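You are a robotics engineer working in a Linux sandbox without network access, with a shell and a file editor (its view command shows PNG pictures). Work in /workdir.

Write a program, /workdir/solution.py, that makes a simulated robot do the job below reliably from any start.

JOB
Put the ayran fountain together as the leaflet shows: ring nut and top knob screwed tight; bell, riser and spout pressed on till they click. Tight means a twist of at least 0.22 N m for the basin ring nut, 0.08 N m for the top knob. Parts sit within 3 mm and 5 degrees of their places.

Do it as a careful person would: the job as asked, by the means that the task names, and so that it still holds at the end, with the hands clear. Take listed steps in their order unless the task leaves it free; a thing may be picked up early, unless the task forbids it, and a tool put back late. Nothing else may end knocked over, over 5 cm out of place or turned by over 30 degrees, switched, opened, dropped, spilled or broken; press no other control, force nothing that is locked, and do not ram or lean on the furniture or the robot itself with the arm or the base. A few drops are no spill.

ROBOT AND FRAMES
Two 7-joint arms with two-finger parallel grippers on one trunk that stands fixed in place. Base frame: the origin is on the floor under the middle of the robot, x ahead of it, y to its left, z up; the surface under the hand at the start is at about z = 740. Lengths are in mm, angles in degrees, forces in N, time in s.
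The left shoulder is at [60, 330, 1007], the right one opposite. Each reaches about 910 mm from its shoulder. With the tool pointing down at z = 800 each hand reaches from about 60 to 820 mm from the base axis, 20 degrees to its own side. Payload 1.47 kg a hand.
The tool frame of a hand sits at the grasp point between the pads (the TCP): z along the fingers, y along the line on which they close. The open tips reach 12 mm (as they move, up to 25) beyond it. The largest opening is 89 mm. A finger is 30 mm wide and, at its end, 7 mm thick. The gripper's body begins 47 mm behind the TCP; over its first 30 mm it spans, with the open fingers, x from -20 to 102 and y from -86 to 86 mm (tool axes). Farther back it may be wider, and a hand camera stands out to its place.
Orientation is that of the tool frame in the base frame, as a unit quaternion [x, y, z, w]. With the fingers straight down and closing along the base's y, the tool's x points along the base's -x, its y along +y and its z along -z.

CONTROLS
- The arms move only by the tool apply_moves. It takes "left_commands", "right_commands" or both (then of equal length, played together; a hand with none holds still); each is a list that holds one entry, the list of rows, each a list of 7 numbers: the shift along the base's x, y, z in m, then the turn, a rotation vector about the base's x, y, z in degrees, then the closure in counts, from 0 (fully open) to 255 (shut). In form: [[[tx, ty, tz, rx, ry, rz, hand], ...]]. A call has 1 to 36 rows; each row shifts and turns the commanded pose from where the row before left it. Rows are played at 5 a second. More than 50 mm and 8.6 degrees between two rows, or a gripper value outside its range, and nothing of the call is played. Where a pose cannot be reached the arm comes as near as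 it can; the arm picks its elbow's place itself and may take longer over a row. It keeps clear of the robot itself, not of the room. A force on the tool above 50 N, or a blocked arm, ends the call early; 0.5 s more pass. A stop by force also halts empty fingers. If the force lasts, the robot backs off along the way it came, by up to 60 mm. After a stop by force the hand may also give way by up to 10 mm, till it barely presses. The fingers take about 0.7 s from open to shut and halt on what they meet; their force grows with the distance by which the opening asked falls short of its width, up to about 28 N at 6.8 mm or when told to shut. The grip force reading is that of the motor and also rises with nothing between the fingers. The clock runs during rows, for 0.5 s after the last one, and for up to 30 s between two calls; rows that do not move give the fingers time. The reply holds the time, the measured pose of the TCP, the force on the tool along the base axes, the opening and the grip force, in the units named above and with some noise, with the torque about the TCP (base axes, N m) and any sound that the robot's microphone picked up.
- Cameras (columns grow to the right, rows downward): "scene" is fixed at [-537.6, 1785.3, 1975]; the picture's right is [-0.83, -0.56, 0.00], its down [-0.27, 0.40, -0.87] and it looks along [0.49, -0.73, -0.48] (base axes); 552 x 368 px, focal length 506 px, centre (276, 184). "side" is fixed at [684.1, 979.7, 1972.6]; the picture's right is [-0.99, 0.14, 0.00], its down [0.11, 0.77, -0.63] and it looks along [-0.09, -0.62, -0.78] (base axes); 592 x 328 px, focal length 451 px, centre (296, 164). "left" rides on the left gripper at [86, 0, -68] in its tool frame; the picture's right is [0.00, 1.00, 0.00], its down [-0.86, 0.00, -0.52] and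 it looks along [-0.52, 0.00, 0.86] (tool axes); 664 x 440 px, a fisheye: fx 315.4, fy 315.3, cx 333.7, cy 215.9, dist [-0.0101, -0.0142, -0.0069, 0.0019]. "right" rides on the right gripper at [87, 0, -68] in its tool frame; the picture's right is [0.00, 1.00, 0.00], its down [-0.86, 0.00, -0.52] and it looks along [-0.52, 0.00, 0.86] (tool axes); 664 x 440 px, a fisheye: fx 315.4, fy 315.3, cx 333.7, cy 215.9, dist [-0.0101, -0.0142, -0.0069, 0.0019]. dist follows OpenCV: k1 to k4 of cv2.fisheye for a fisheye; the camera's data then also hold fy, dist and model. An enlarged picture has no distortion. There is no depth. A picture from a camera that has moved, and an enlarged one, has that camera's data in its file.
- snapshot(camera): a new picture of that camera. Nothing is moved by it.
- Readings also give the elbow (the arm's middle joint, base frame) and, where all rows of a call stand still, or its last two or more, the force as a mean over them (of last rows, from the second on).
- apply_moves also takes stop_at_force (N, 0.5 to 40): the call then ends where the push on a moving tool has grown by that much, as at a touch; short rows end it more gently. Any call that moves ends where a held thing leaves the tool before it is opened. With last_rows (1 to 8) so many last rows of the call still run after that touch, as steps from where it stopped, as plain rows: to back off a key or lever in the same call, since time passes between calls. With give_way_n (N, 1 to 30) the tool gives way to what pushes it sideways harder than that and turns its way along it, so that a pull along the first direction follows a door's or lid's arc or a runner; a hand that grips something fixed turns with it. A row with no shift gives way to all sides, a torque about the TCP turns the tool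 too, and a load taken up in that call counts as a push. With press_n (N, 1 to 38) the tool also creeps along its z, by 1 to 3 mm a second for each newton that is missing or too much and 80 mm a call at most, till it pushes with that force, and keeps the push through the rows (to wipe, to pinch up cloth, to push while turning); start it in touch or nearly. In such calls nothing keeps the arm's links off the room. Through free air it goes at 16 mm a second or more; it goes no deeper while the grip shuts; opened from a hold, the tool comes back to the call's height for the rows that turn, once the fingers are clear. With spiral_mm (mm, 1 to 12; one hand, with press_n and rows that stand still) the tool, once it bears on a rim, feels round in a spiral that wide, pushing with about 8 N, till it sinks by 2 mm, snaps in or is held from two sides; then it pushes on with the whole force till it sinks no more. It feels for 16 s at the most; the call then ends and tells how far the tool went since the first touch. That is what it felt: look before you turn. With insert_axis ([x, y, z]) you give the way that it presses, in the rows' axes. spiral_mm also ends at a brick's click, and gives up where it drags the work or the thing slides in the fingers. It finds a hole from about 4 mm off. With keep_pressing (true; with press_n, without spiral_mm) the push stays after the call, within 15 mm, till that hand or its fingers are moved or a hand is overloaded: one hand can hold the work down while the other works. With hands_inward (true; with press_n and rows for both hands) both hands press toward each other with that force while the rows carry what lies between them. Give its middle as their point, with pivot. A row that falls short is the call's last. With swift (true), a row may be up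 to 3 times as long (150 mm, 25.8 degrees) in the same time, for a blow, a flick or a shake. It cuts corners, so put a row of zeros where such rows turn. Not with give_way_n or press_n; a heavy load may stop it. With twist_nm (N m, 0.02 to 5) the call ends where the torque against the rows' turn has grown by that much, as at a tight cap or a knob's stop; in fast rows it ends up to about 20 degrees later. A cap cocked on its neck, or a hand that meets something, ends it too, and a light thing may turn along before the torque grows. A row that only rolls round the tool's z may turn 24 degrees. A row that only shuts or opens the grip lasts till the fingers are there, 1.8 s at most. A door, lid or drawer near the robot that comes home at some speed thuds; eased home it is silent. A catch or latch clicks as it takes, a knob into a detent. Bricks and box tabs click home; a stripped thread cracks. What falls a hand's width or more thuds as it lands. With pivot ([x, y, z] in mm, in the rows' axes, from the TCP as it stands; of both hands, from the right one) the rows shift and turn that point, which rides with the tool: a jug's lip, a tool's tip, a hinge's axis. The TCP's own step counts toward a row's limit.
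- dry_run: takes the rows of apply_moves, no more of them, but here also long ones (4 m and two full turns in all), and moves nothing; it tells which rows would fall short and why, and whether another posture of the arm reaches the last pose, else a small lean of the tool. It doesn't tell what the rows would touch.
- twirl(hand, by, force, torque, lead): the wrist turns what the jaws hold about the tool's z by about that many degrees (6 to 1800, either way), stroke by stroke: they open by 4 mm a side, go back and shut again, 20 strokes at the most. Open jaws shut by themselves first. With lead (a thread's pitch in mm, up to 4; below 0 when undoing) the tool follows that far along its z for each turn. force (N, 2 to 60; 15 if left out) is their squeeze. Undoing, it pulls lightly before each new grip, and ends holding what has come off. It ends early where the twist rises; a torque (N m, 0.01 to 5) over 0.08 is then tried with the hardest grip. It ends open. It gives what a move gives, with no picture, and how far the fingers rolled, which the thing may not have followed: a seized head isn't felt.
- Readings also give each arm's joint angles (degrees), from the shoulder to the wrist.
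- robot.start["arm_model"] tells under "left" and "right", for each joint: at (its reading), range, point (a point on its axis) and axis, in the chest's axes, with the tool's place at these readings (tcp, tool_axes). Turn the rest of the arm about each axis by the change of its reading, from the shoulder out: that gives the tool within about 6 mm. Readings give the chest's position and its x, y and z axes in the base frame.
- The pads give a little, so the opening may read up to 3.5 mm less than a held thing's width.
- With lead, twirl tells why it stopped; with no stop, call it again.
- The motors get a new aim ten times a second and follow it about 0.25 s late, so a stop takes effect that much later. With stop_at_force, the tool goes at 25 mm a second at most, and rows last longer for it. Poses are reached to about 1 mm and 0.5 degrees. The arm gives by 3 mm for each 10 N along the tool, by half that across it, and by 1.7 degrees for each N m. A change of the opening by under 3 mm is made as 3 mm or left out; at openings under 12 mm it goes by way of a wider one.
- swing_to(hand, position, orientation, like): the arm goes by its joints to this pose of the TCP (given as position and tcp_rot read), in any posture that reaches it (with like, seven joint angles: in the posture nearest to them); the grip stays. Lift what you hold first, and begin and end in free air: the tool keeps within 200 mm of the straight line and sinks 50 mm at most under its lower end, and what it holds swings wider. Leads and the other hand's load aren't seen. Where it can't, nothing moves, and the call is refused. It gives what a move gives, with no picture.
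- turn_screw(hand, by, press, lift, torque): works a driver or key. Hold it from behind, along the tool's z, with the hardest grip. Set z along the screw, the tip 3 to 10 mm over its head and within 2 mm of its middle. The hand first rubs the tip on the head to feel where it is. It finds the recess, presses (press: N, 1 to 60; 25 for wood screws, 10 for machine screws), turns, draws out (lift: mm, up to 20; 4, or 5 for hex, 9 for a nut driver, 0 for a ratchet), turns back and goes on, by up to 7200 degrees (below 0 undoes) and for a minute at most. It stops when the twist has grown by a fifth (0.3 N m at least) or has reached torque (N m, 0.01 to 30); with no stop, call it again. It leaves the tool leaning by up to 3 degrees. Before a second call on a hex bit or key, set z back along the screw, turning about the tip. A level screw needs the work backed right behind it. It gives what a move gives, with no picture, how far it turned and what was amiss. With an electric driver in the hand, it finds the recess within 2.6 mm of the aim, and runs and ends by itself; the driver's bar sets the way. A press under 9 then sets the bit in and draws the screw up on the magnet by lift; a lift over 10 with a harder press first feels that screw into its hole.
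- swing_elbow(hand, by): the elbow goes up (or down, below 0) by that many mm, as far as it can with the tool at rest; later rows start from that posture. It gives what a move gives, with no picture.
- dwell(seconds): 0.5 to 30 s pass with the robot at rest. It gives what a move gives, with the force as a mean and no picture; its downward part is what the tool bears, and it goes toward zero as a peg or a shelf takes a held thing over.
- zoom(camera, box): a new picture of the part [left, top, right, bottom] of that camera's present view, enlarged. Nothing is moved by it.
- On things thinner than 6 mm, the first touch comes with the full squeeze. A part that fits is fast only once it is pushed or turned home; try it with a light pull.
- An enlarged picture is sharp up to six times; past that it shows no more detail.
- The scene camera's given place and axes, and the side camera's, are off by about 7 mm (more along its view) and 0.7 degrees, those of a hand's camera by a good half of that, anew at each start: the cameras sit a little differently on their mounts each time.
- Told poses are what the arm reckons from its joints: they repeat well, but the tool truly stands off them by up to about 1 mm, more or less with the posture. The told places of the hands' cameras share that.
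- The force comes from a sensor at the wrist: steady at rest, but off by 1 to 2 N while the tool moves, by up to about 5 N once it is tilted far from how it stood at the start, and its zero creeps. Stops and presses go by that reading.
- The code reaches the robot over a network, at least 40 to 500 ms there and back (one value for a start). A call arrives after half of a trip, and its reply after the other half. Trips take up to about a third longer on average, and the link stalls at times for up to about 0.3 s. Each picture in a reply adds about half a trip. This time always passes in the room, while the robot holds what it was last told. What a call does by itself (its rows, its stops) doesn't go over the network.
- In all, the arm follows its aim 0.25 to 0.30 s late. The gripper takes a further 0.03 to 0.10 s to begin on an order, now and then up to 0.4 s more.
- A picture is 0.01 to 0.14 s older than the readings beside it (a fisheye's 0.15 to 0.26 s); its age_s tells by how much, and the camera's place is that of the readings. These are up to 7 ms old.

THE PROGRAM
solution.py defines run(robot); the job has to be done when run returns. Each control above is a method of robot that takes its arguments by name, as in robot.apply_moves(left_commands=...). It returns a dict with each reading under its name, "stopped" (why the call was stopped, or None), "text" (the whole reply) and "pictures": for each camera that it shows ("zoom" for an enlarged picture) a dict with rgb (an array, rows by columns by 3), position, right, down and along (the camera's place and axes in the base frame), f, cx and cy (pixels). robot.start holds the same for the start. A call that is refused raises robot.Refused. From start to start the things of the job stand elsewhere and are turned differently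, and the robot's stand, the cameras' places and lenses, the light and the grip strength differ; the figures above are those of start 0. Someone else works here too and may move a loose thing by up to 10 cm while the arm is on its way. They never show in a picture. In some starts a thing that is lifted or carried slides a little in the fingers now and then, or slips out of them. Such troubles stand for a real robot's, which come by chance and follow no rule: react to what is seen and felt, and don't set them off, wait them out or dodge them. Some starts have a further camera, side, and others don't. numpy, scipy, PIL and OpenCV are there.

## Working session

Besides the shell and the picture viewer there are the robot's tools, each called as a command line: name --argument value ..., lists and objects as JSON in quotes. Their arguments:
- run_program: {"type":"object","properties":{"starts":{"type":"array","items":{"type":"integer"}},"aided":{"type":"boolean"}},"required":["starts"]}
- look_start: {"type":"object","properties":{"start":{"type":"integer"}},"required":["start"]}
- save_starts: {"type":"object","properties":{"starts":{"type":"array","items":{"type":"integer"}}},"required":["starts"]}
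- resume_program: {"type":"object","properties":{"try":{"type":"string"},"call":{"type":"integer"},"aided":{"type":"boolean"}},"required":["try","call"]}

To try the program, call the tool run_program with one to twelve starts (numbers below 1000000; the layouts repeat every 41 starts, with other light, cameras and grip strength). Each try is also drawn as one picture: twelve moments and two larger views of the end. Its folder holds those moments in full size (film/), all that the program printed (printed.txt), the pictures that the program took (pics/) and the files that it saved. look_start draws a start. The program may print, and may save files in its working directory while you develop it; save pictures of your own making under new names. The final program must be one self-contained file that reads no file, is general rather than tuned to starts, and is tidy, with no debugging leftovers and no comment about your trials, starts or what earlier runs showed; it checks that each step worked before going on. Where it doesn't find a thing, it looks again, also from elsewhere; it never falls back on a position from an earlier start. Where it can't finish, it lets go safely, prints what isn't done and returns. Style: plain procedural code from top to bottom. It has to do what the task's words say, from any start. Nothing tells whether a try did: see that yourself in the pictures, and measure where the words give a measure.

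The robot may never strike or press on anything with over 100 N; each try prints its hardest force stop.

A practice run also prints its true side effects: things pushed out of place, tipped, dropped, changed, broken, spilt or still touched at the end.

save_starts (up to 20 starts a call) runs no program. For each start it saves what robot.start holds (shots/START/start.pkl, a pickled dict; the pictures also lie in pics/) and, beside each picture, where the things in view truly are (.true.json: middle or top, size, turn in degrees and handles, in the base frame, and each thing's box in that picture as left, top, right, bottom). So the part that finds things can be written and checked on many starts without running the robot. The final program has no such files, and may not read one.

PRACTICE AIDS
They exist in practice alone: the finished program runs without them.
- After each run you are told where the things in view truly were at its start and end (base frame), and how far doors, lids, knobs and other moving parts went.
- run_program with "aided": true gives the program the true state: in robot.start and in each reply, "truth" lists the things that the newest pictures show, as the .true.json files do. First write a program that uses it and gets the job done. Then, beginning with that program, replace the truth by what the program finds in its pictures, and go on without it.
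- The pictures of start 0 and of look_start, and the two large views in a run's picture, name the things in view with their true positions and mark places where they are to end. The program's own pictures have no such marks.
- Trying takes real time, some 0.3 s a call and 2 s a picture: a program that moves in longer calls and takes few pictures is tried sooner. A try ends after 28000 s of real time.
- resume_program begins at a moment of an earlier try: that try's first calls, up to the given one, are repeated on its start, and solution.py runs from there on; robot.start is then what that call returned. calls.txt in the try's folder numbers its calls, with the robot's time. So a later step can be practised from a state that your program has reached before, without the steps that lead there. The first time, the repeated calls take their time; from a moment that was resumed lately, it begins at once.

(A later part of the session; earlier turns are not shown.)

```bash
cd /workdir && cat src/40_vision.py src/50_camera.py src/75_survey.py
```

```text
# ----------------------------------------------------------- outline fitting
def solid_of(profile):
    """The half section as a bitmap of 8 cells a millimetre, a little shrunk."""
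    corners = np.round(np.array(profile, float) * 8).astype(np.int32)
    radius, top = corners.max(0) + 3
    bitmap = cv2.fillPoly(np.zeros((top + 1, radius), np.uint8), [corners + (0, 1)], 1)
    return cv2.erode(bitmap, np.ones((3, 3), np.uint8))[1:]


def model_of(name):
    if name not in job.models:
        profile = THINGS[name]["profile"]
        job.models[name] = dict(THINGS[name], rods=rods_of(name), solid=solid_of(profile) if profile else None,
                                pivot=Z * height(name) / 2)
    return job.models[name]


def behind_solid(solid, points, eye):
    """Which points a body of revolution hides from the eye, all in the body's frame."""
    top, radius = np.array(solid.shape) / 8
    bound, rays = np.hypot(top / 2, radius), unit(eye - points)
    nearest = dot(Z * top / 2 - points, rays)
    result = np.linalg.norm(points + rays * nearest - Z * top / 2, axis=1) < bound
    along = np.maximum(nearest[result] - bound, 0) + np.cumsum(np.linspace(0.35, max(0.35, bound / 35), 140))
    samples = points[result, None] + rays[result, None] * along[..., None]
    row = np.round(samples[..., 2] * 8).astype(int)
    column = np.round(np.hypot(samples[..., 0], samples[..., 1]) * 8).astype(int)
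    result[result] = solid[np.clip(row, -1, solid.shape[0] - 1), np.minimum(column, solid.shape[1] - 1)].any(1)
    return result


def behind_box(low, high, points, eye):
    """Which points a box hides from the eye, all in the box's frame."""
    span = eye - points + 1e-9
    ends = np.stack([(low - points) / span, (high - points) / span])
    enter, leave = ends.min(0).max(1), ends.max(0).min(1)
    return (enter < leave) & (leave > 0) & (enter < 1)


def hidden(view, points):
    """Which points (base frame) the hands and what else stands in the view hide."""
    result = np.zeros(len(points), bool)
    for tool, boxes in view["hands"]:
        local, eye = carry(inverse(tool), points), carry(inverse(tool), view["eye"])
        for low, high in boxes:
            result |= behind_box(low, high, local, eye)
    for name, frame in view["screens"]:
        back = inverse(frame)
        result |= behind_solid(model_of(name)["solid"], carry(back, points), carry(back, view["eye"]))
    return result


def outline(view, model, frame):
    """Points on the model's visible edges, and the edges' directions there (base frame)."""
    eye = carry(inverse(frame), view["eye"])
    points, tangents = [], []

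    def add_line(a, b):
        count = int(np.clip(np.linalg.norm(b - a) / 1.5, 4, 24))
        points.append(a + np.linspace(0.1, 0.9, count)[:, None] * (b - a))
        tangents.append(np.tile(unit(b - a), (count, 1)))

    corners = np.array(model["profile"], float).reshape(-1, 2)
    sides = unit(np.roll(corners, -1, 0) - corners)
    for (r, z), (r1, z1), before, after in zip(corners, np.roll(corners, -1, 0), np.roll(sides, 1, 0), sides):
        if r == 0:
            continue
        count, depth = model.get("lobes", (0, 0)) if r > 0.9 * corners[:, 0].max() and z < 16 else (0, 0)
        a = np.linspace(0, 2 * np.pi, int(np.clip(3 * r + 4 * count, 12, max(70, 2 * r))), endpoint=False)[:, None]
        out, along = np.cos(a) * X + np.sin(a) * Y, np.cos(a) * Y - np.sin(a) * X
        ring = (r + depth * (1 + np.cos(count * a))) * out + z * Z
        facing = [dot(eye - ring, rise * out - spread * Z)[:, 0] > 0 for spread, rise in (before, after)]
        shows = (count > 0 or angle(before, after) > 42) | (facing[0] != facing[1])
        points.append(ring[shows])
        tangents.append(unit(r * along - depth * count * np.sin(count * a) * out)[shows])
        if r1 > 0 and z1 - z > 2:
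            grazing = (r + (r1 - r) / (z1 - z) * (eye[2] - z)) / np.hypot(eye[0], eye[1])
            for side in (-1, 1) if abs(grazing) < 1 else ():
                b = np.arctan2(eye[1], eye[0]) + side * np.arccos(grazing)
                out = np.array([np.cos(b), np.sin(b), 0])
                crest = 1.7 * depth * (r == r1)
                add_line((r + crest) * out + z * Z, (r1 + crest) * out + z1 * Z)
    for a, b, radius in model["rods"]:
        for side in (-1, 1) if radius else (0,):
            aside = side * radius * unit(np.cross(b - a, eye - a))
            add_line(a + aside, b + aside)
    points, tangents = np.vstack(points), np.vstack(tangents)
    if model["solid"] is not None:
        seen = ~behind_solid(model["solid"], points, eye)
        points, tangents = points[seen], tangents[seen]
    points, tangents = carry(frame, points * model.get("squash", 1)), tangents @ frame[:3, :3].T
    seen = ~hidden(view, points)
    return points[seen], tangents[seen]


def project(view, points):
    local = (points - view["eye"]) @ view["axes"]
    return view["centre"] + view["f"] * local[..., :2] / np.maximum(local[..., 2:], 1e-3)


def normals(view, points, tangents):
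    along = unit(project(view, points + 0.1 * tangents) - project(view, points) + 1e-9)
    return np.c_[-along[:, 1], along[:, 0]]


def in_picture(view, pixels):
    return ((pixels > 4) & (pixels < np.array(view["rgb"].shape[1::-1]) - 5)).all(-1)


def edge_field(view, blur):
    """Per pixel, how clearly an edge runs there (0 to 1) times the phasor of twice its direction."""
    blur = round(max(1.0, blur), 1)
    if blur not in view["fields"]:
        image = cv2.GaussianBlur(view["rgb"].astype(np.float32), (0, 0), blur)
        gx, gy = (cv2.Sobel(image, cv2.CV_32F, *order, scale=blur / 8) for order in ((1, 0), (0, 1)))
        field = (gx * gx - gy * gy).sum(2) + 2j * (gx * gy).sum(2)
        field /= np.abs(field) + 4 + 3 * np.median(np.abs(field))
        field[[0, -1]] = field[:, [0, -1]] = 0
        view["fields"][blur] = field.astype(np.complex64)
    return view["fields"][blur]


def match(view, points, tangents, shifts, blur):
    """For each shift of the outline, how well the picture's edges run along it (up to 1)."""
    field = edge_field(view, blur)
    normal = normals(view, points, tangents)
    phasor = ((normal[:, 0] - 1j * normal[:, 1]) ** 2).astype(np.complex64)
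    local = ((points - view["eye"]) @ view["axes"]).astype(np.float32)
    local = local + (shifts @ view["axes"]).astype(np.float32)[:, None]
    scale = view["f"] / np.maximum(local[..., 2], 1)
    column, row = (np.clip(local[..., k] * scale + view["centre"][k] + 0.5, 0, field.shape[1 - k] - 1).astype(int)
                   for k in (0, 1))
    return (field[row, column] @ phasor).real / len(points)


def grid(first, second, reach, cell):
    """Shifts along two directions, out to the reach."""
    ticks = np.arange(-round(reach / cell), round(reach / cell) + 1) * cell
    a, b = (v.ravel() for v in np.meshgrid(ticks, ticks))
    return (np.outer(a, first) + np.outer(b, second))[np.hypot(a, b) <= reach + cell / 2]


def scale_at(view, point):
    """Pixels a millimetre."""
    return view["f"] / max((point - view["eye"]) @ view["axes"][:, 2], 1)


def search(view, model, guesses, shifts, cell):
    """Each guess at its best shift, as (score, pose), the best first."""
    blur = 0.6 * cell * scale_at(view, carry(guesses[0], model["pivot"]))
    results = []
    for guess in guesses:
        points, tangents = outline(view, model, guess)
        if len(points) > 20:
            some = slice(None, None, len(points) // 130 + 1)
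            scores = match(view, points[some], tangents[some], shifts, blur)
            results.append((scores.max(), shifted(guess, shifts[scores.argmax()])))
    return sorted(results, key=lambda result: -result[0])


def nearest_edges(view, pixels, normal, reach):
    """How far along each normal the most telling edge lies, in pixels, and how strong it is."""
    steps = np.arange(-reach - 1, reach + 1.01, 0.5)
    line = (pixels[:, None] + normal[:, None] * steps[:, None]).astype(np.float32)
    colours = cv2.remap(view["smooth"], line[..., 0], line[..., 1], cv2.INTER_LINEAR,
                        borderMode=cv2.BORDER_REPLICATE)
    slope, steps = np.linalg.norm(colours[:, 4:] - colours[:, :-4], axis=2) / 2, steps[3:-3]
    before, here, after = slope[:, :-2], slope[:, 1:-1], slope[:, 2:]
    peaks = here * (here >= before) * (here >= after)
    k = np.arange(len(pixels)), (peaks / (peaks + 10) * np.exp(-0.5 * (steps / (0.6 * reach)) ** 2)).argmax(1)
    fine = 0.5 * (before[k] - after[k]) / np.minimum(before[k] - 2 * here[k] + after[k], -1e-6)
    return steps[k[1]] + 0.5 * np.clip(fine, -0.5, 0.5), peaks[k]


def refine(view, model, frame, axes, spread, slack):
    """Pull the model onto the picture's edges; returns (score, pose).

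    spread is how far the pose may well be off along (mm) and about (degrees) the three
    axes, and slack how far from the model (mm) an edge is looked for at first.
    """
    spread = np.r_[spread[:3], np.radians(spread[3:])] + 1e-6
    scale = scale_at(view, carry(frame, model["pivot"]))
    moved = np.zeros(6)
    for reach in np.geomspace(max(3.0, slack * scale), 3.0, 7):
        points, tangents = outline(view, model, frame)
        seen = in_picture(view, project(view, points))
        if seen.sum() < 20:
            return 0.0, frame
        points, tangents, pivot = points[seen], tangents[seen], carry(frame, model["pivot"])
        pixels, normal = project(view, points), normals(view, points, tangents)
        offset, strength = nearest_edges(view, pixels, normal, reach)
        weight = 0.5 * strength / (strength + 5) / (1 + (offset / (0.4 * reach)) ** 2) ** 2
        motions = [*axes.T, *(np.cross(axis, points - pivot) for axis in axes.T)]
        slopes = np.hstack([dot(project(view, points + 1e-3 * m) - pixels, normal) * 1e3 for m in motions])
        step = np.linalg.solve(slopes.T @ (slopes * weight[:, None]) + np.diag(spread ** -2),
                               slopes.T @ (weight * offset) - moved / spread ** 2)
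        moved += step
        frame = pose(pivot + axes @ step[:3]) @ turn(axes @ step[3:], np.degrees(1)) @ pose(-pivot) @ frame
    points, tangents = outline(view, model, frame)
    seen = in_picture(view, project(view, points))
    if seen.sum() < 20:
        return 0.0, frame
    score = match(view, points[seen], tangents[seen], np.zeros((1, 3)), 0.15 * scale)[0]
    return score * min(1.0, 2 * seen.mean()), frame


def locate(view, model, guesses, axes, reach, spread, cell=1.0):
    """Search round the guesses in the plane of the first two axes, then refine; returns (score, pose)."""
    first, second = axes.T[:2]
    spins = [turn(Z, degrees) for degrees in model.get("spins", [0])]
    fits = []
    for _, rough in search(view, model, guesses, grid(first, second, reach, cell), cell)[:3]:
        nearby = grid(first, second, 4 * cell, cell / 2)
        for _, fine in search(view, model, [rough @ spin for spin in spins], nearby, cell / 2)[:1]:
            score, fit = refine(view, model, fine, axes, spread, cell)
            fits.append((score, aimed(fit[:3, 3], fit[:3, 2], rough[:3, 0]) if "lobes" in model else fit))
    return best_of(fits)


def best_of(fits):
    return max(fits, key=lambda fit: fit[0], default=(0.0, None))
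# ---------------------------------------------------------- the hand cameras
def told_camera(picture):
    axes = np.c_[picture["right"], picture["down"], picture["along"]]
    return pose(picture["position"], Rotation.from_matrix(axes).as_matrix())


def picture_of(hand, points, margin, screens=()):
    """An enlarged picture that covers the points (base frame) and a margin round them, ready for fitting."""
    lens = job.lens[hand]
    local = carry(inverse(tool(hand) @ job.camera[hand]), points)
    off_axis = np.hypot(local[:, :1], local[:, 1:2]) + 1e-9
    pixels = (lens["cx"], lens["cy"]) + lens["f"] * np.arctan2(off_axis, local[:, 2:]) * local[:, :2] / off_axis
    size = lens["rgb"].shape[1::-1]
    border = lens["f"] * margin / np.linalg.norm(local, axis=1, keepdims=True)
    low = np.clip((pixels - border).min(0), 0, np.subtract(size, 40))
    high = np.clip((pixels + border).max(0), low + 40, size)
    picture = call("zoom", camera=hand, box=[int(v) for v in (*low, *high)])["pictures"]["zoom"]
    camera = tool(hand) @ job.camera[hand]
    rgb = np.ascontiguousarray(picture["rgb"], np.uint8)
    hands = [(tool(h), hand_boxes(width(h))[:-1 if h == hand else None]) for h in (BUILDER, HELPER)]
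    return dict(rgb=rgb, smooth=cv2.GaussianBlur(rgb.astype(np.float32), (0, 0), 1.2), fields={},
                eye=camera[:3, 3], axes=camera[:3, :3], f=picture["f"], hands=hands,
                centre=np.array([picture["cx"], picture["cy"]]) - 0.5, screens=list(screens))


def calibrate(hand):
    """Measure how the camera sits on the hand, from the outline of the open fingers."""
    edges = [(np.multiply(a, (1, side, 1)), np.multiply(b, (1, side, 1)), 0)
             for a, b in FINGER_EDGES for side in (-1, 1)]
    fingers = dict(profile=[], rods=edges, solid=None, pivot=np.zeros(3))
    job.camera[hand] = job.told_mount[hand]
    view = picture_of(hand, carry(tool(hand), [(20, y, z) for y, z in ((-75, -30), (75, -30), (0, 15), (0, -55))]), 0)
    view["hands"] = []
    guesses = [shifted(tool(hand), depth * view["axes"][:, 2]) for depth in np.arange(-20, 20.1, 1.25)]
    score, seen = locate(view, fingers, guesses, view["axes"], 9, (3, 3, 3, 0.7, 0.7, 0.7), 0.7)
    job.camera[hand] = inverse(seen) @ tool(hand) @ job.told_mount[hand]
    return score


def begin(robot):
    job.robot, job.reading = robot, robot.start
    job.models, job.lens, job.told_mount, job.camera, job.shoulder = {}, {}, {}, {}, {}
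    job.clouds, job.at, job.held, job.built = {}, {}, {}, ["base"]
    job.closure, job.zone, job.blocked, job.loose = {BUILDER: 0, HELPER: 0}, None, [], 0
    for hand in (BUILDER, HELPER):
        job.shoulder[hand] = np.add(robot.start["chest position"], robot.start["arm_model"][hand]["point"][0])
        job.lens[hand] = robot.start["pictures"][hand]
        job.camera[hand] = job.told_mount[hand] = inverse(tool(hand)) @ told_camera(job.lens[hand])


# ------------------------------------------------------------ finding things
def coloured(view, colour):
    """The pixels that may belong to a thing of this colour; grey things only show by their edges."""
    balanced = view["smooth"] / np.median(view["smooth"], axis=(0, 1))
    hue, saturation, value = cv2.split(cv2.cvtColor(balanced.astype(np.float32), cv2.COLOR_RGB2HSV))
    if colour in HUES:
        return (np.abs((hue - HUES[colour] + 180) % 360 - 180) < 8 + 15 * (colour == "green")) & (saturation > 0.2)
    pale = cv2.dilate(saturation, np.ones((7, 7))) < 0.25
    return pale & (value < 0.5 if colour == "black" else np.abs(edge_field(view, 1)) > 0.6)


def likely_spots(view, name, level, known):
    """Spots at this level where the picture shows most of the thing's colour, the known things aside."""
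    mask = coloured(view, THINGS[name]["colour"]).astype(np.uint8)
    for thing, frame in known.items():
        hull = cv2.convexHull(np.clip(project(view, carry(frame, cloud(thing))), -9e3, 9e3).astype(np.int32))
        cv2.fillConvexPoly(mask, hull, 0)
        cv2.polylines(mask, [hull], True, 0, 7)
    spots = np.stack(np.meshgrid(np.arange(220, 980, 2.0), np.arange(-720, 720, 2.0), level), -1)[:, :, 0]
    middles = spots + Z * min(height(name) / 2, 20)
    pixels = project(view, middles).astype(np.float32)
    found = cv2.remap(mask, pixels[..., 0], pixels[..., 1], cv2.INTER_NEAREST) > 0
    found[found] = ~hidden(view, middles[found])
    share = cv2.GaussianBlur(found.astype(np.float32), (0, 0), min(size(name), 60) / 4)
    peaks = (share > 0.06) & (share == cv2.dilate(share, np.ones((21, 21))))
    return spots[peaks][np.argsort(-share[peaks])][:6]


def scan(view, name, spot, reach, cell):
    """The best fit of the thing near the spot, whichever way it may rest; what is hidden counts against it."""
    thing, step = THINGS[name], 180 * cell / max(size(name), 25)
    yaws = np.arange(0, 360 / thing["fold"], step) if "fold" in thing else [0]
    yaws = np.arange(-24, 24, step) if name == "leaflet" else yaws
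    guesses = [resting(name, spot, yaw, False) for yaw in yaws]
    if "lying" in thing:
        guesses += [resting(name, spot, yaw, True) for yaw in np.arange(0, 360, step)]
    return locate(dict(view, hands=[]), model_of(name), guesses, np.eye(3), reach, (3, 3, 0.3, 0, 0, 6), cell)


def find(hand, wide, name, level, known):
    """Look for the thing in a wide picture, then in an enlarged one; returns (score, pose)."""
    if name == "leaflet":
        fits = [scan(wide, name, np.array([850, y, level]), 120, 4) for y in range(-300, 301, 150)]
    else:
        fits = [scan(wide, name, spot, 10 + 0.4 * size(name), 2) for spot in likely_spots(wide, name, level, known)]
    score, frame = best_of(fits)
    if score < 0.15:
        return 0.0, None
    points = carry(frame, cloud(name))
    close = picture_of(hand, points[points[:, 2] < level + 130], 15)
    return scan(close, name, np.r_[middle(name, frame)[:2], level], 10, 1.5 if name == "leaflet" else 1)


def move_camera(hand, position, outward):
    """Bring the hand's camera here, looking down and by this slope toward the hand's own side."""
    park(other(hand))
    camera = aimed(position, (0, outward * SIDE[hand], -1), -SIDE[hand] * X)
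    travel(hand, raised(hand, camera @ inverse(job.camera[hand]), 0))


def move_fountain(position):
    shift = np.r_[position[:2] - job.at["base"][:2, 3], 0]
    for name in list(filter(is_on, job.at)):
        job.at[name] = shifted(job.at[name], shift)


def survey():
    """Find the fountain and all that lies about, from more places if something is missing."""
    anchor = "basin" if "basin" in job.built else "base"
    fountain = {name: frame for name, frame in job.at.items() if is_on(name)} or {"base": pose(TABLE * Z)}
    found = {name: (0.0, None) for name in SEARCH_ORDER if name == anchor or name not in fountain}
    for count, (hand, x, y) in enumerate(LOOKOUTS):
        if min(score for score, _ in found.values()) > (SURE if count < 4 else FAIR):
            break
        move_camera(hand, (x, y, 1160), 0.27)
        corners = [(x + dx, y + SIDE[hand] * dy, TABLE) for dx, dy in ((-350, 0), (380, 0), (0, -270), (0, 330))]
        wide = picture_of(hand, corners, 0)
        for name in found:
            known = {thing: frame for thing, (score, frame) in found.items() if score > SURE}
            if name not in known:
                level = TABLE + THINGS[name]["seat"] if name == anchor else TABLE
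                found[name] = best_of([found[name], find(hand, wide, name, level, known)])
    if found[anchor][0] <= FAIR:
        raise Trouble("the %s is nowhere to be seen" % anchor)
    job.at = {name: frame for name, (score, frame) in found.items() if score > FAIR} | fountain
    move_fountain(found[anchor][1][:3, 3])
    if job.zone is None:
        places = np.array([frame[:2, 3] for frame in job.at.values()])
        job.zone = np.array([places.min(0) - 40, places.max(0) + 40])
```

```bash
cd /workdir && cat src/60_plan.py src/70_handle.py
```

```text
# ------------------------------------------------------------------ planning
def cloud(name):
    """Points all over a thing's surface, in its own frame."""
    if name in job.clouds:
        return job.clouds[name]
    if name == "leaflet":
        sheet = [y * Y + w * UP_THE_SHEET for y in np.linspace(-210, 210, 43) for w in np.linspace(0, 300, 31)]
        prop = [(x, y, z) for y in (-210, 210) for x in range(10, 191, 10) for z in range(0, min(265, 2 * x), 10)]
        points = [sheet, prop]
    else:
        corners = np.array(THINGS[name]["profile"], float)
        gap = np.clip(corners[:, 0].max() / 12, 3, 7)
        points = []
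        for a, b in zip(corners, np.roll(corners, -1, 0)):
            for r, z in np.linspace(a, b, int(np.linalg.norm(b - a) / gap) + 1, endpoint=False):
                around = np.linspace(0, 2 * np.pi, 4 * int(1.5 * r / gap + 1), endpoint=False)
                points.append(np.c_[r * np.cos(around), r * np.sin(around), z + 0 * around])
        for a, b, radius in rods_of(name):
            for centre in np.linspace(a, b, int(np.linalg.norm(b - a) / gap) + 2):
                points.append(centre + radius * np.vstack([np.eye(3), -np.eye(3)]) if radius else [centre])
    job.clouds[name] = np.vstack(points)
    return job.clouds[name]


def size(name):
    """The radius of the ball that holds the thing."""
    return np.linalg.norm(cloud(name) - Z * height(name) / 2, axis=1).max()


def surroundings(things, without=()):
    return np.vstack([(0, 0, 0)] + [carry(frame, cloud(name)) for name, frame in things.items() if name not in without])


def seat(name, base):
    return shifted(base, Z * THINGS[name]["seat"])


def is_on(name):
    """Whether the thing was last seen on the fountain's axis."""
    return name in job.at and np.linalg.norm((job.at[name] - job.at["base"])[:2, 3]) < 8


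def gap_to_boxes(frame, boxes, points):
    """The least distance, up to 30 mm, from the points to boxes that are given in the frame."""
    local = carry(inverse(frame), points)
    local = local[((local > boxes[:, 0].min(0) - 30) & (local < boxes[:, 1].max(0) + 30)).all(1)][:, None]
    outside = np.maximum(np.maximum(boxes[:, 0] - local, local - boxes[:, 1]), 0)
    return np.sqrt((outside ** 2).sum(2).min(initial=900))


def lowest(frame, boxes):
    return frame[2, 3] + (boxes * frame[2, :3]).min(1).sum(1).min()


def room(hand, frame, opening, points, sweep=0.0):
    """The gap between the points and the arm, which comes to this pose along the tool's z."""
    boxes = hand_boxes(opening)
    boxes[:, 0, 2] -= sweep
    wrist, _, forearm, _ = posture(hand, frame[:3, 3], frame[:3, 2])
    arm = min(np.linalg.norm(points - wrist + back * forearm, axis=1).min() for back in (0, 90)) - 70
    return min(gap_to_boxes(frame, boxes, points), arm)


def backed(frame, distance):
    return frame @ pose(-distance * Z)


def pinches(name, frame, leaning):
    """Tool poses that take the thing across its axis, as (pose, thickness, length that the pads cover)."""
    thickness, low, high = THINGS[name]["grip"]
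    end = tip(thickness)
    if name == "basin":
        rim = aimed((87, 0, 25), (-0.38, 0, -0.925), Y)
        return [(backed(frame @ turn(Z, yaw) @ rim @ turn(Z, flip), end), thickness, 20)
                for yaw in range(0, 360, 10) for flip in (0, 180)]
    pitches = range(-50, 51, 10) if leaning else (0,)
    if lies(frame):
        yaws, floor = heading(frame[:3, 2]) + np.array([0, 180]), TABLE + 2.5
        rolls, slides = ((0, -10, 10, -18, 18, -26, 26), range(-24, 25, 4)) if leaning else ((0,), (0,))
        low, high = (low, high) if leaning else (THINGS[name]["share"] - 30, THINGS[name]["share"])
    else:
        yaws = heading(frame[:3, 1]) + np.arange(0, 360, 180 if name == "spout" else 15)
        floor = frame[2, 3] + low + (1.6 if leaning else 2.2)
        rolls, slides = (0,), (0, -5, 5, -9, 9, -11.5, 11.5) if leaning else (0,)
    stretch = carry(frame, np.outer(np.linspace(low, high, 24), Z))
    fingers = hand_boxes(thickness + 10)
    fingers[:, 1, 2] += end - tip(thickness + 10)
    results = []
    for yaw, roll, pitch in product(yaws, rolls, pitches):
        tilted = pose(stretch.mean(0)) @ turn(Z, yaw) @ turn(X, roll) @ turn(Y, 180 + pitch)
        for slide in slides:
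            grip = tilted @ pose(slide * X)
            grip = backed(grip, (lowest(grip, fingers[[0, 1, 4, 5]]) - floor) / grip[2, 2])
            local = carry(inverse(grip), stretch)
            covered = (high - low) * np.mean((np.abs(local[:, 0]) < 14) & (local[:, 2] < end - 0.8))
            if covered >= 3.5:
                results.append((grip, thickness, covered - 0.1 * abs(slide)))
    return results


def end_pinches(name, frame):
    """Tool poses that take a lying part along its axis, which lets the hand lean far over."""
    low, high, clear = THINGS[name]["ends"]
    return [(backed(frame @ turn(Z, lean) @ aimed((-clear, 0, (low + high) / 2), X, side * Y) @ pose(slide * X),
                    tip(high - low)), high - low, 3)
            for lean in range(-50, 51, 10) for side in (-1, 1) for slide in (0, -8, 8)]


def best_grip(hand, name, frame, others, leaning, near=None):
    """The easiest way for the hand to take the thing from among the other points, or None."""
    options = pinches(name, frame, leaning) + (end_pinches(name, frame) if leaning and lies(frame) else [])
    grips = np.array([grip for grip, _, _ in options]).reshape(-1, 4, 4)
    strains = np.maximum(strain(hand, grips), strain(hand, shifted(grips, 60 * Z)))
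    costs = (angle(grips[:, :3, 2], -Z) + 25 * strains ** 2 + 0.03 * np.abs(roll_of(hand, grips))
             - 3 * np.minimum([covered for _, _, covered in options], 10))
    if near:
        costs += 0.3 * angle(grips[:, :3, 0], near.pose[:3, 0])
    own = carry(frame, cloud(name))
    others = others[np.linalg.norm(others - frame[:3, 3], axis=1) < 600]
    best = None
    for k in np.argsort(costs):
        grip, thickness, _ = options[k]
        if best and costs[k] >= best.cost:
            break
        if strains[k] >= 1 or name != "basin" and gap_to_boxes(grip, hand_boxes(thickness + 4), own) < 0.8:
            continue
        for spare, cost in ((20, 0), (14, 1), (9, 6)):
            boxes = hand_boxes(thickness + spare)
            gap = min(room(hand, grip, thickness + spare, others, 70),
                      room(hand, shifted(grip, 50 * Z), thickness, others))
            cost += costs[k] + 3 * max(0, 12 - gap)
            fits = gap >= 3 and lowest(grip, boxes) > TABLE + 1 and gap_to_boxes(grip, boxes, own) > 0.8
            if fits and (not best or cost < best.cost):
                best = SimpleNamespace(hand=hand, cost=cost, pose=grip, thickness=thickness, opening=thickness + spare)
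    return best


def taker(frame):
    return HELPER if lies(frame) else BUILDER


def at_turn_of(name):
    """All that will be in the way when it is this part's turn, or till then."""
    things = {**job.at, **{earlier: seat(earlier, job.site) for earlier in ["base"] + ORDER[:ORDER.index(name)]}}
    track = [carry(frame, cloud("base")) for frame in np.linspace(job.at["base"], job.site, 4)]
    return np.vstack([surroundings(things, [name]), *track[:3 * (apart(job.at["base"], job.site) > 10)]])


def is_handy(name, frame):
    """Whether a part that rests like this can be taken for mounting when its turn comes."""
    others = at_turn_of(name)
    free = cKDTree(others).query(carry(frame, cloud(name)))[0].min() > 3
    return free and best_grip(taker(frame), name, frame, others, False)


def free_spot(hand):
    """Where the hand should set down its load."""
    name, rest, opening = job.held[hand].name, job.held[hand].rest, job.held[hand].opening
    points = np.vstack([surroundings(job.at), at_turn_of(name), *job.blocked])
    spots = np.array(list(product(*(np.arange(low, high, 20) for low, high in job.zone.T))))
    centre = middle(name, rest) * (1, 1, 0)
    margin = cKDTree(points[:, :2]).query(spots)[0] - np.linalg.norm((carry(rest, cloud(name)) - centre)[:, :2], axis=1).max()
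    spots, margin = spots[margin > 12], margin[margin > 12]
    frames = np.array([pose((*spot, 0)) @ turn(Z, yaw) @ pose(-centre) @ rest
                       for spot in spots for yaw in range(0, 360, 30)])
    grips = frames @ inverse(job.held[hand].hold)
    strains = np.maximum(strain(hand, grips), strain(hand, shifted(grips, 50 * Z)))
    for next_hand in (taker(rest), hand):
        distance = np.linalg.norm(spots - job.shoulder[next_hand][:2], axis=1)
        costs = 40 * strains ** 2 + 0.03 * np.abs(roll_of(hand, grips)) + np.repeat(
            0.06 * np.linalg.norm(spots - centre[:2], axis=1) + 0.6 * np.maximum(0, 60 - margin)
            + 0.4 * np.maximum(0, np.abs(distance - 480) - 130), 12)
        for k in np.argsort(costs + 1e3 * (strains >= 0.9))[:150]:
            if strains[k] < 0.9 and room(hand, grips[k], opening, points, 70) > 8 and (
                    is_handy(name, frames[k]) if next_hand == taker(rest)
                    else best_grip(hand, name, frames[k], points, False)):
                return frames[k]
    return rest


def choose_site():
    """Where to build: on the spot if the builder reaches it, or else where the base is most easily slid."""
    base = job.at["base"]
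    stretch = base[:2, 3] - job.shoulder[BUILDER][:2]
    if np.linalg.norm(stretch) < 650 or "basin" in job.built:
        return base
    shifts = grid(X, Y, 300, 15)
    shifts = shifts[np.abs(np.linalg.norm(stretch + shifts[:, :2], axis=1) - 520) < 100]
    tracks = base[:2, 3] + shifts[:, None, :2] * np.linspace(0.1, 1, 10)[:, None]
    costs = 0.1 * np.linalg.norm(shifts, axis=1)
    for name in set(job.at) - set(job.built):
        gaps = cKDTree(carry(job.at[name], cloud(name))[:, :2]).query(tracks)[0]
        costs += (gaps.min(1) < 92) * {"stand": 1000, "leaflet": 1000, "basin": 40}.get(name, 8)
        costs += (gaps[:, -1] < 115) * 8
    return shifted(base, shifts[costs.argmin()])


def raised(hand, frame, level):
    """The pose lifted to the level, and drawn toward the shoulder as far as the arm needs."""
    frame = shifted(frame, Z * max(0, level - frame[2, 3]))
    while posture(hand, frame[:3, 3], frame[:3, 2])[1] > 638:
        frame = shifted(frame, 5 * unit((job.shoulder[hand] - frame[:3, 3]) * (1, 1, 0)))
    return frame


def route(hand, goal):
    """Poses that bring the hand and its load to the goal, well over all that lies about."""
    points = surroundings(job.at)
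    tree, start, opening = cKDTree(points), tool(hand), width(hand)
    load = carry(job.held[hand].hold, cloud(job.held[hand].name)) if hand in job.held else np.zeros((1, 3))
    load = load[::len(load) // 400 + 1]
    far = np.linalg.norm(goal[:2, 3] - start[:2, 3]) > 40
    best = (-np.inf, None)
    for level in TABLE + np.array([0, 120, 160, 200, 250, 300, 360]):
        frames, roll = [start], present_roll(hand)
        for stop in (raised(hand, start, level), raised(hand, goal, level), goal):
            if not np.allclose(stop, frames[-1], atol=0.01):
                frames += glide(hand, frames[-1], stop, roll)
                roll = roll_of(hand, stop)
        gaps = [min(room(hand, frame, opening, points),
                    tree.query(carry(frame, load), distance_upper_bound=30)[0].min()) for frame in frames]
        across = [frame for frame in frames
                  if min(np.linalg.norm(frame[:2, 3] - end[:2, 3]) for end in (start, goal)) > 15]
        over = min([min(lowest(frame, hand_boxes(opening)), carry(frame, load)[:, 2].min()) for frame in across],
                   default=np.inf) - TABLE
        worth = min(20, min(gaps) + 20 - min(20, gaps[0], gaps[-1])) - max(0, 72 - over) * far
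        if worth > best[0] + 1:
            best = (worth, frames[1:], min(gaps))
        if worth > 19:
            break
    if best[2] < 1 < min(gaps[0], gaps[-1]):
        raise Trouble("no clear way for the %s arm" % hand)
    return best[1]


# ------------------------------------------------------------------ handling
def other(hand):
    return HELPER if hand == BUILDER else BUILDER


def load_pose(hand):
    return tool(hand) @ job.held[hand].hold


def grips_something(hand):
    return width(hand) > 1.2 and job.reading[hand + "_finger_force"] > 1.5


def check_load(hand):
    if hand in job.held and not grips_something(hand):
        raise Trouble("the %s slipped out of the fingers" % job.held.pop(hand).name)


def follow_route(hand, goal):
    reply = play(hand, rows_through(hand, route(hand, goal)), 2)
    check_load(hand)
    if reply["stopped"] or apart(tool(hand), goal) > 8:
        raise Trouble("the %s arm did not get there (%s)" % (hand, reply["stopped"]))


def swing_over(hand, x, y):
    """Rise, and swing to this spot on the hand's own side with the arm in its plain posture."""
    goal = rolled(hand, np.array([x, y * SIDE[hand], 1080.0]), -Z, 0)
    if apart(tool(hand), goal) < 20:
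        return
    if tool(hand)[2, 3] < 1055:
        follow_route(hand, raised(hand, tool(hand), 1070))
    try:
        swing(hand, goal, elbow_up_joints(hand, goal))
    except job.robot.Refused:
        follow_route(hand, goal)


def travel(hand, goal):
    """Go to the goal; rows that led the elbow forward over the shoulder would wind the arm up."""
    if joints(hand)[1] < -5 or abs(joints(hand)[2]) > 45:
        swing_over(hand, 580, 330)
    follow_route(hand, goal)


def park(hand):
    swing_over(hand, 300, 390)


def all_but(name):
    return [(thing, frame) for thing, frame in job.at.items() if thing not in (name, "leaflet")]


def turned_guesses(name, frame, turns):
    """The pose turned about the vertical through the thing's middle, where that makes a difference."""
    centre = pose(middle(name, frame))
    turns = turns if lies(frame) or "rods" in THINGS[name] else [0]
    return [centre @ turn(Z, degrees) @ inverse(centre) @ frame for degrees in turns]


def look_closely(hand, name):
    """Measure a thing that should be about where it was last seen."""
    frame = job.at[name]
    view = picture_of(hand, carry(frame, cloud(name)), 14, all_but(name))
    guesses = turned_guesses(name, frame, range(-15, 16, 5))
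    score, found = locate(view, model_of(name), guesses, np.eye(3), 14, (3, 3, 0.7, 0, 0, 6))
    if score < FAIR:
        raise Trouble("the %s is not where it was" % name)
    job.at[name] = shifted(found, Z * (frame[2, 3] - found[2, 3]))


def look_in_hand(hand):
    """Measure how the part sits between the pads; tells whether it could be seen there."""
    name, hold = job.held[hand].name, job.held[hand].hold
    model, pads = model_of(name), tool(hand) @ pose(Z * (tip(width(hand)) - 8))
    if name == "gasket":
        hold = aimed(hold[:3, 3], hold[:3, 2], X)
        model = dict(model, squash=(1, width(hand) / THINGS[name]["grip"][0], 1))
    frame, axes = tool(hand) @ hold, tool(hand)[:3, :3]
    if name == "basin":
        model = dict(model, pivot=carry(inverse(frame), pads[:3, 3]))
    view = picture_of(hand, carry(frame, cloud(name)[np.hypot(*cloud(name).T[:2]) < 75]), 10)
    guesses = [pads @ turn(Y, degrees) @ inverse(pads) @ frame for degrees in SWIVELS]
    kept = locate(view, model, [frame], view["axes"], 0, (0.7, 0.7, 0.5, 2, 2, 2), 0.35)
    slid = locate(view, model, guesses, axes[:, [0, 2, 1]], 14, (3, 1.5, 0.5, 1.5, 3, 4), 0.7)
    score, found = slid if slid[0] > kept[0] + 0.06 else kept
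    if score >= FAIR:
        job.held[hand].hold = inverse(tool(hand)) @ found
    return score >= FAIR


def squeeze(hand, name, thickness):
    """Shut the fingers on the part, gently on the rubber gasket, and tell whether they hold it properly."""
    for opening in (thickness - 3.6, thickness - 6.8) if name == "gasket" else (0,):
        set_opening(hand, opening)
        if play(hand, [], 3)[hand + "_finger_force"] > 2.5:
            break
    return grips_something(hand) and -(7 if name == "gasket" else 4.5) < width(hand) - thickness < 2.5


def take_up(hand, name, frame, rest, opening):
    """Note that the hand holds the part, which can be set down as in the pose rest; the pads have centred it."""
    hold = inverse(tool(hand)) @ frame
    if name != "basin":
        hold = shifted(hold, -Y * carry(hold, Z * np.mean(THINGS[name].get("ends", (0, height(name)))[:2]))[1])
    job.held[hand] = SimpleNamespace(name=name, hold=hold, rest=rest, opening=opening)


def pick(hand, name, leaning):
    park(other(hand))
    planned = None
    for _ in range(4):
        grip = best_grip(hand, name, job.at[name], surroundings(job.at, [name]), leaning, planned)
        if not grip:
            raise Trouble("no room to take the %s" % name)
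        set_opening(hand, grip.opening)
        if planned and apart(grip.pose, planned.pose) < 6 > angle(grip.pose[:3, 0], planned.pose[:3, 0]):
            break
        planned = grip
        travel(hand, raised(hand, backed(grip.pose, 60), 0))
        look_closely(hand, name)
    depth = 45 if name == "basin" else 28
    line(hand, backed(grip.pose, depth), rest=2)
    settle(hand, backed(grip.pose, depth), 0.9)
    reply = line(hand, grip.pose, step=5, stop_at_force=6)
    reached = not reply["stopped"] or apart(tool(hand), grip.pose) < 2.5
    if not (reached and squeeze(hand, name, grip.thickness)):
        set_opening(hand, grip.opening)
        line(hand, backed(grip.pose, 60))
        raise Trouble("the fingers missed the %s" % name)
    frame = job.at.pop(name)
    take_up(hand, name, frame, shifted(frame, Z * (TABLE - carry(frame, cloud(name))[:, 2].min())), grip.opening)


def lift(hand, rise):
    line(hand, shifted(tool(hand), Z * rise), step=10)
    check_load(hand)


def let_go(hand, frame):
    """Leave the part at this pose and draw the hand back."""
    load = job.held.pop(hand)
    job.at[load.name] = frame
    set_opening(hand, load.opening)
    line(hand, backed(tool(hand), 65), step=12, rest=2)


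def set_down(hand):
    """Put the hand's load on a free spot of the table."""
    load, spot = job.held[hand], free_spot(hand)
    travel(hand, shifted(spot, 40 * Z) @ inverse(load.hold))
    seen = look_in_hand(hand)
    goal = spot @ inverse(load.hold)
    line(hand, shifted(goal, 30 * Z), step=10, rest=0)
    line(hand, shifted(goal, -2 * Z), step=3, stop_at_force=7 if load.name == "basin" else 3)
    if seen and tool(hand)[2, 3] > goal[2, 3] + 6:
        job.blocked.append(spot[:3, 3])
        lift(hand, 50)
        raise Trouble("something lies where the %s was to go" % load.name)
    let_go(hand, spot)


def easier_hand(name):
    frame, others = job.at[name], surroundings(job.at, [name])
    grips = filter(None, [best_grip(hand, name, frame, others, True) for hand in (BUILDER, HELPER)])
    return best_of([(-grip.cost - 20 * (grip.hand != taker(frame)), grip.hand) for grip in grips])[1] or BUILDER


def relocate(name):
    """Bring a part that is too far off or hemmed in to where it can be taken for mounting."""
    hand = easier_hand(name)
    pick(hand, name, True)
    lift(hand, 45)
    set_down(hand)


def slide_base():
    """Draw the base to the site by its post."""
    hand = easier_hand("base")
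    pick(hand, "base", True)
    shift = (job.site - load_pose(hand))[:3, 3] * (1, 1, 0)
    line(hand, shifted(tool(hand), shift), step=6, rest=3)
    let_go(hand, pose((*load_pose(hand)[:2, 3], TABLE), job.site[:3, :3]))
    look_closely(hand, "base")
    if apart(job.at["base"], job.site) > 20:
        raise Trouble("the base did not slide all the way")
    job.site = job.at["base"]


def reach_to(name):
    """The height on a part down to which the builder's tips go when they take it from the helper."""
    return max(THINGS[name]["grip"][1], THINGS[name]["share"]) + 2.2


def end_on(name, frame):
    """The builder's pose for taking the part from its top, the camera facing ahead."""
    across = frame[:3, 1] * np.sign(frame[0, 1]) if name == "spout" else X
    return aimed(carry(frame, Z * (reach_to(name) + tip(THINGS[name]["grip"][0]))), -frame[:3, 2], across)


def meeting_pose(name):
    """Where the helper holds the part out: low down, clear of everything and not over the basin."""
    hold, points = job.held[HELPER].hold, surroundings(job.at)
    options = []
    for spot in product((340, 400, 460, 520), range(-180, 181, 60), (850, 900, 960, 1020)):
        giving = aimed(spot, (0, 1, -1), np.sign(hold[0, 2]) * (Y + Z))
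        taking = end_on(name, giving @ hold)
        limits = max(strain(hand, backed(frame, back))
                     for hand, frame in ((HELPER, giving), (BUILDER, taking)) for back in (0, 80))
        gap = min(room(HELPER, giving, 50, points, 70), room(BUILDER, taking, 50, points, 90))
        over_basin = np.linalg.norm(spot[:2] - job.at["base"][:2, 3]) < 150
        options.append((-100 * limits ** 2 - 10 * max(0, 25 - gap) - 0.2 * spot[2] - 40 * over_basin, giving))
    return best_of(options)[1]


def hand_over(name):
    """Pass the part from the helper, which holds it from the side, to the builder."""
    opening = THINGS[name]["grip"][0] + 16
    travel(HELPER, meeting_pose(name))
    if not look_in_hand(HELPER):
        raise Trouble("the %s does not sit in the fingers as it should" % name)
    frame = load_pose(HELPER)
    set_opening(BUILDER, opening)
    travel(BUILDER, backed(end_on(name, frame), height(name) - reach_to(name) + 35))
    check_load(HELPER)
    view = picture_of(BUILDER, carry(frame, cloud(name)), 10)
    score, frame = locate(view, model_of(name), [frame], view["axes"], 7, (2, 2, 1, 1.5, 1.5, 1.5), 0.7)
    if score < FAIR:
        raise Trouble("the %s is not where the helper should hold it" % name)
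    goal = end_on(name, frame)
    line(BUILDER, backed(goal, height(name) - reach_to(name) + 8), rest=2)
    line(BUILDER, backed(goal, 6), step=5, rest=2, stop_at_force=5)
    settle(BUILDER, backed(goal, 6), 0.7)
    line(BUILDER, goal, step=3, rest=2, stop_at_force=4)
    if apart(tool(BUILDER), goal) > 3 or not squeeze(BUILDER, name, THINGS[name]["grip"][0]):
        set_opening(BUILDER, opening)
        line(BUILDER, backed(goal, 90))
        raise Trouble("the builder missed the %s" % name)
    del job.held[HELPER]
    take_up(BUILDER, name, frame, pose((*frame[:2, 3], TABLE)), opening)
    set_opening(HELPER, THINGS[name]["grip"][0] + 11)
    line(HELPER, backed(tool(HELPER), 70), step=12)
    check_load(BUILDER)
    park(HELPER)


def make_handy(name):
    for _ in range(2):
        if not (is_on(name) or is_handy(name, job.at[name])):
            relocate(name)


def fetch(name):
    """Get the part into the builder's fingers, along the tool's axis."""
    make_handy(name)
    if lies(job.at[name]):
        pick(HELPER, name, False)
        lift(HELPER, 45)
        hand_over(name)
        if name != "knob":
            return
        # Two hands leave each other too little of the knob, so it is stood up and taken anew.
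        set_down(BUILDER)
    rise = THINGS[name]["entry"] + 25 if is_on(name) else 45
    pick(BUILDER, name, False)
    lift(BUILDER, rise)
```

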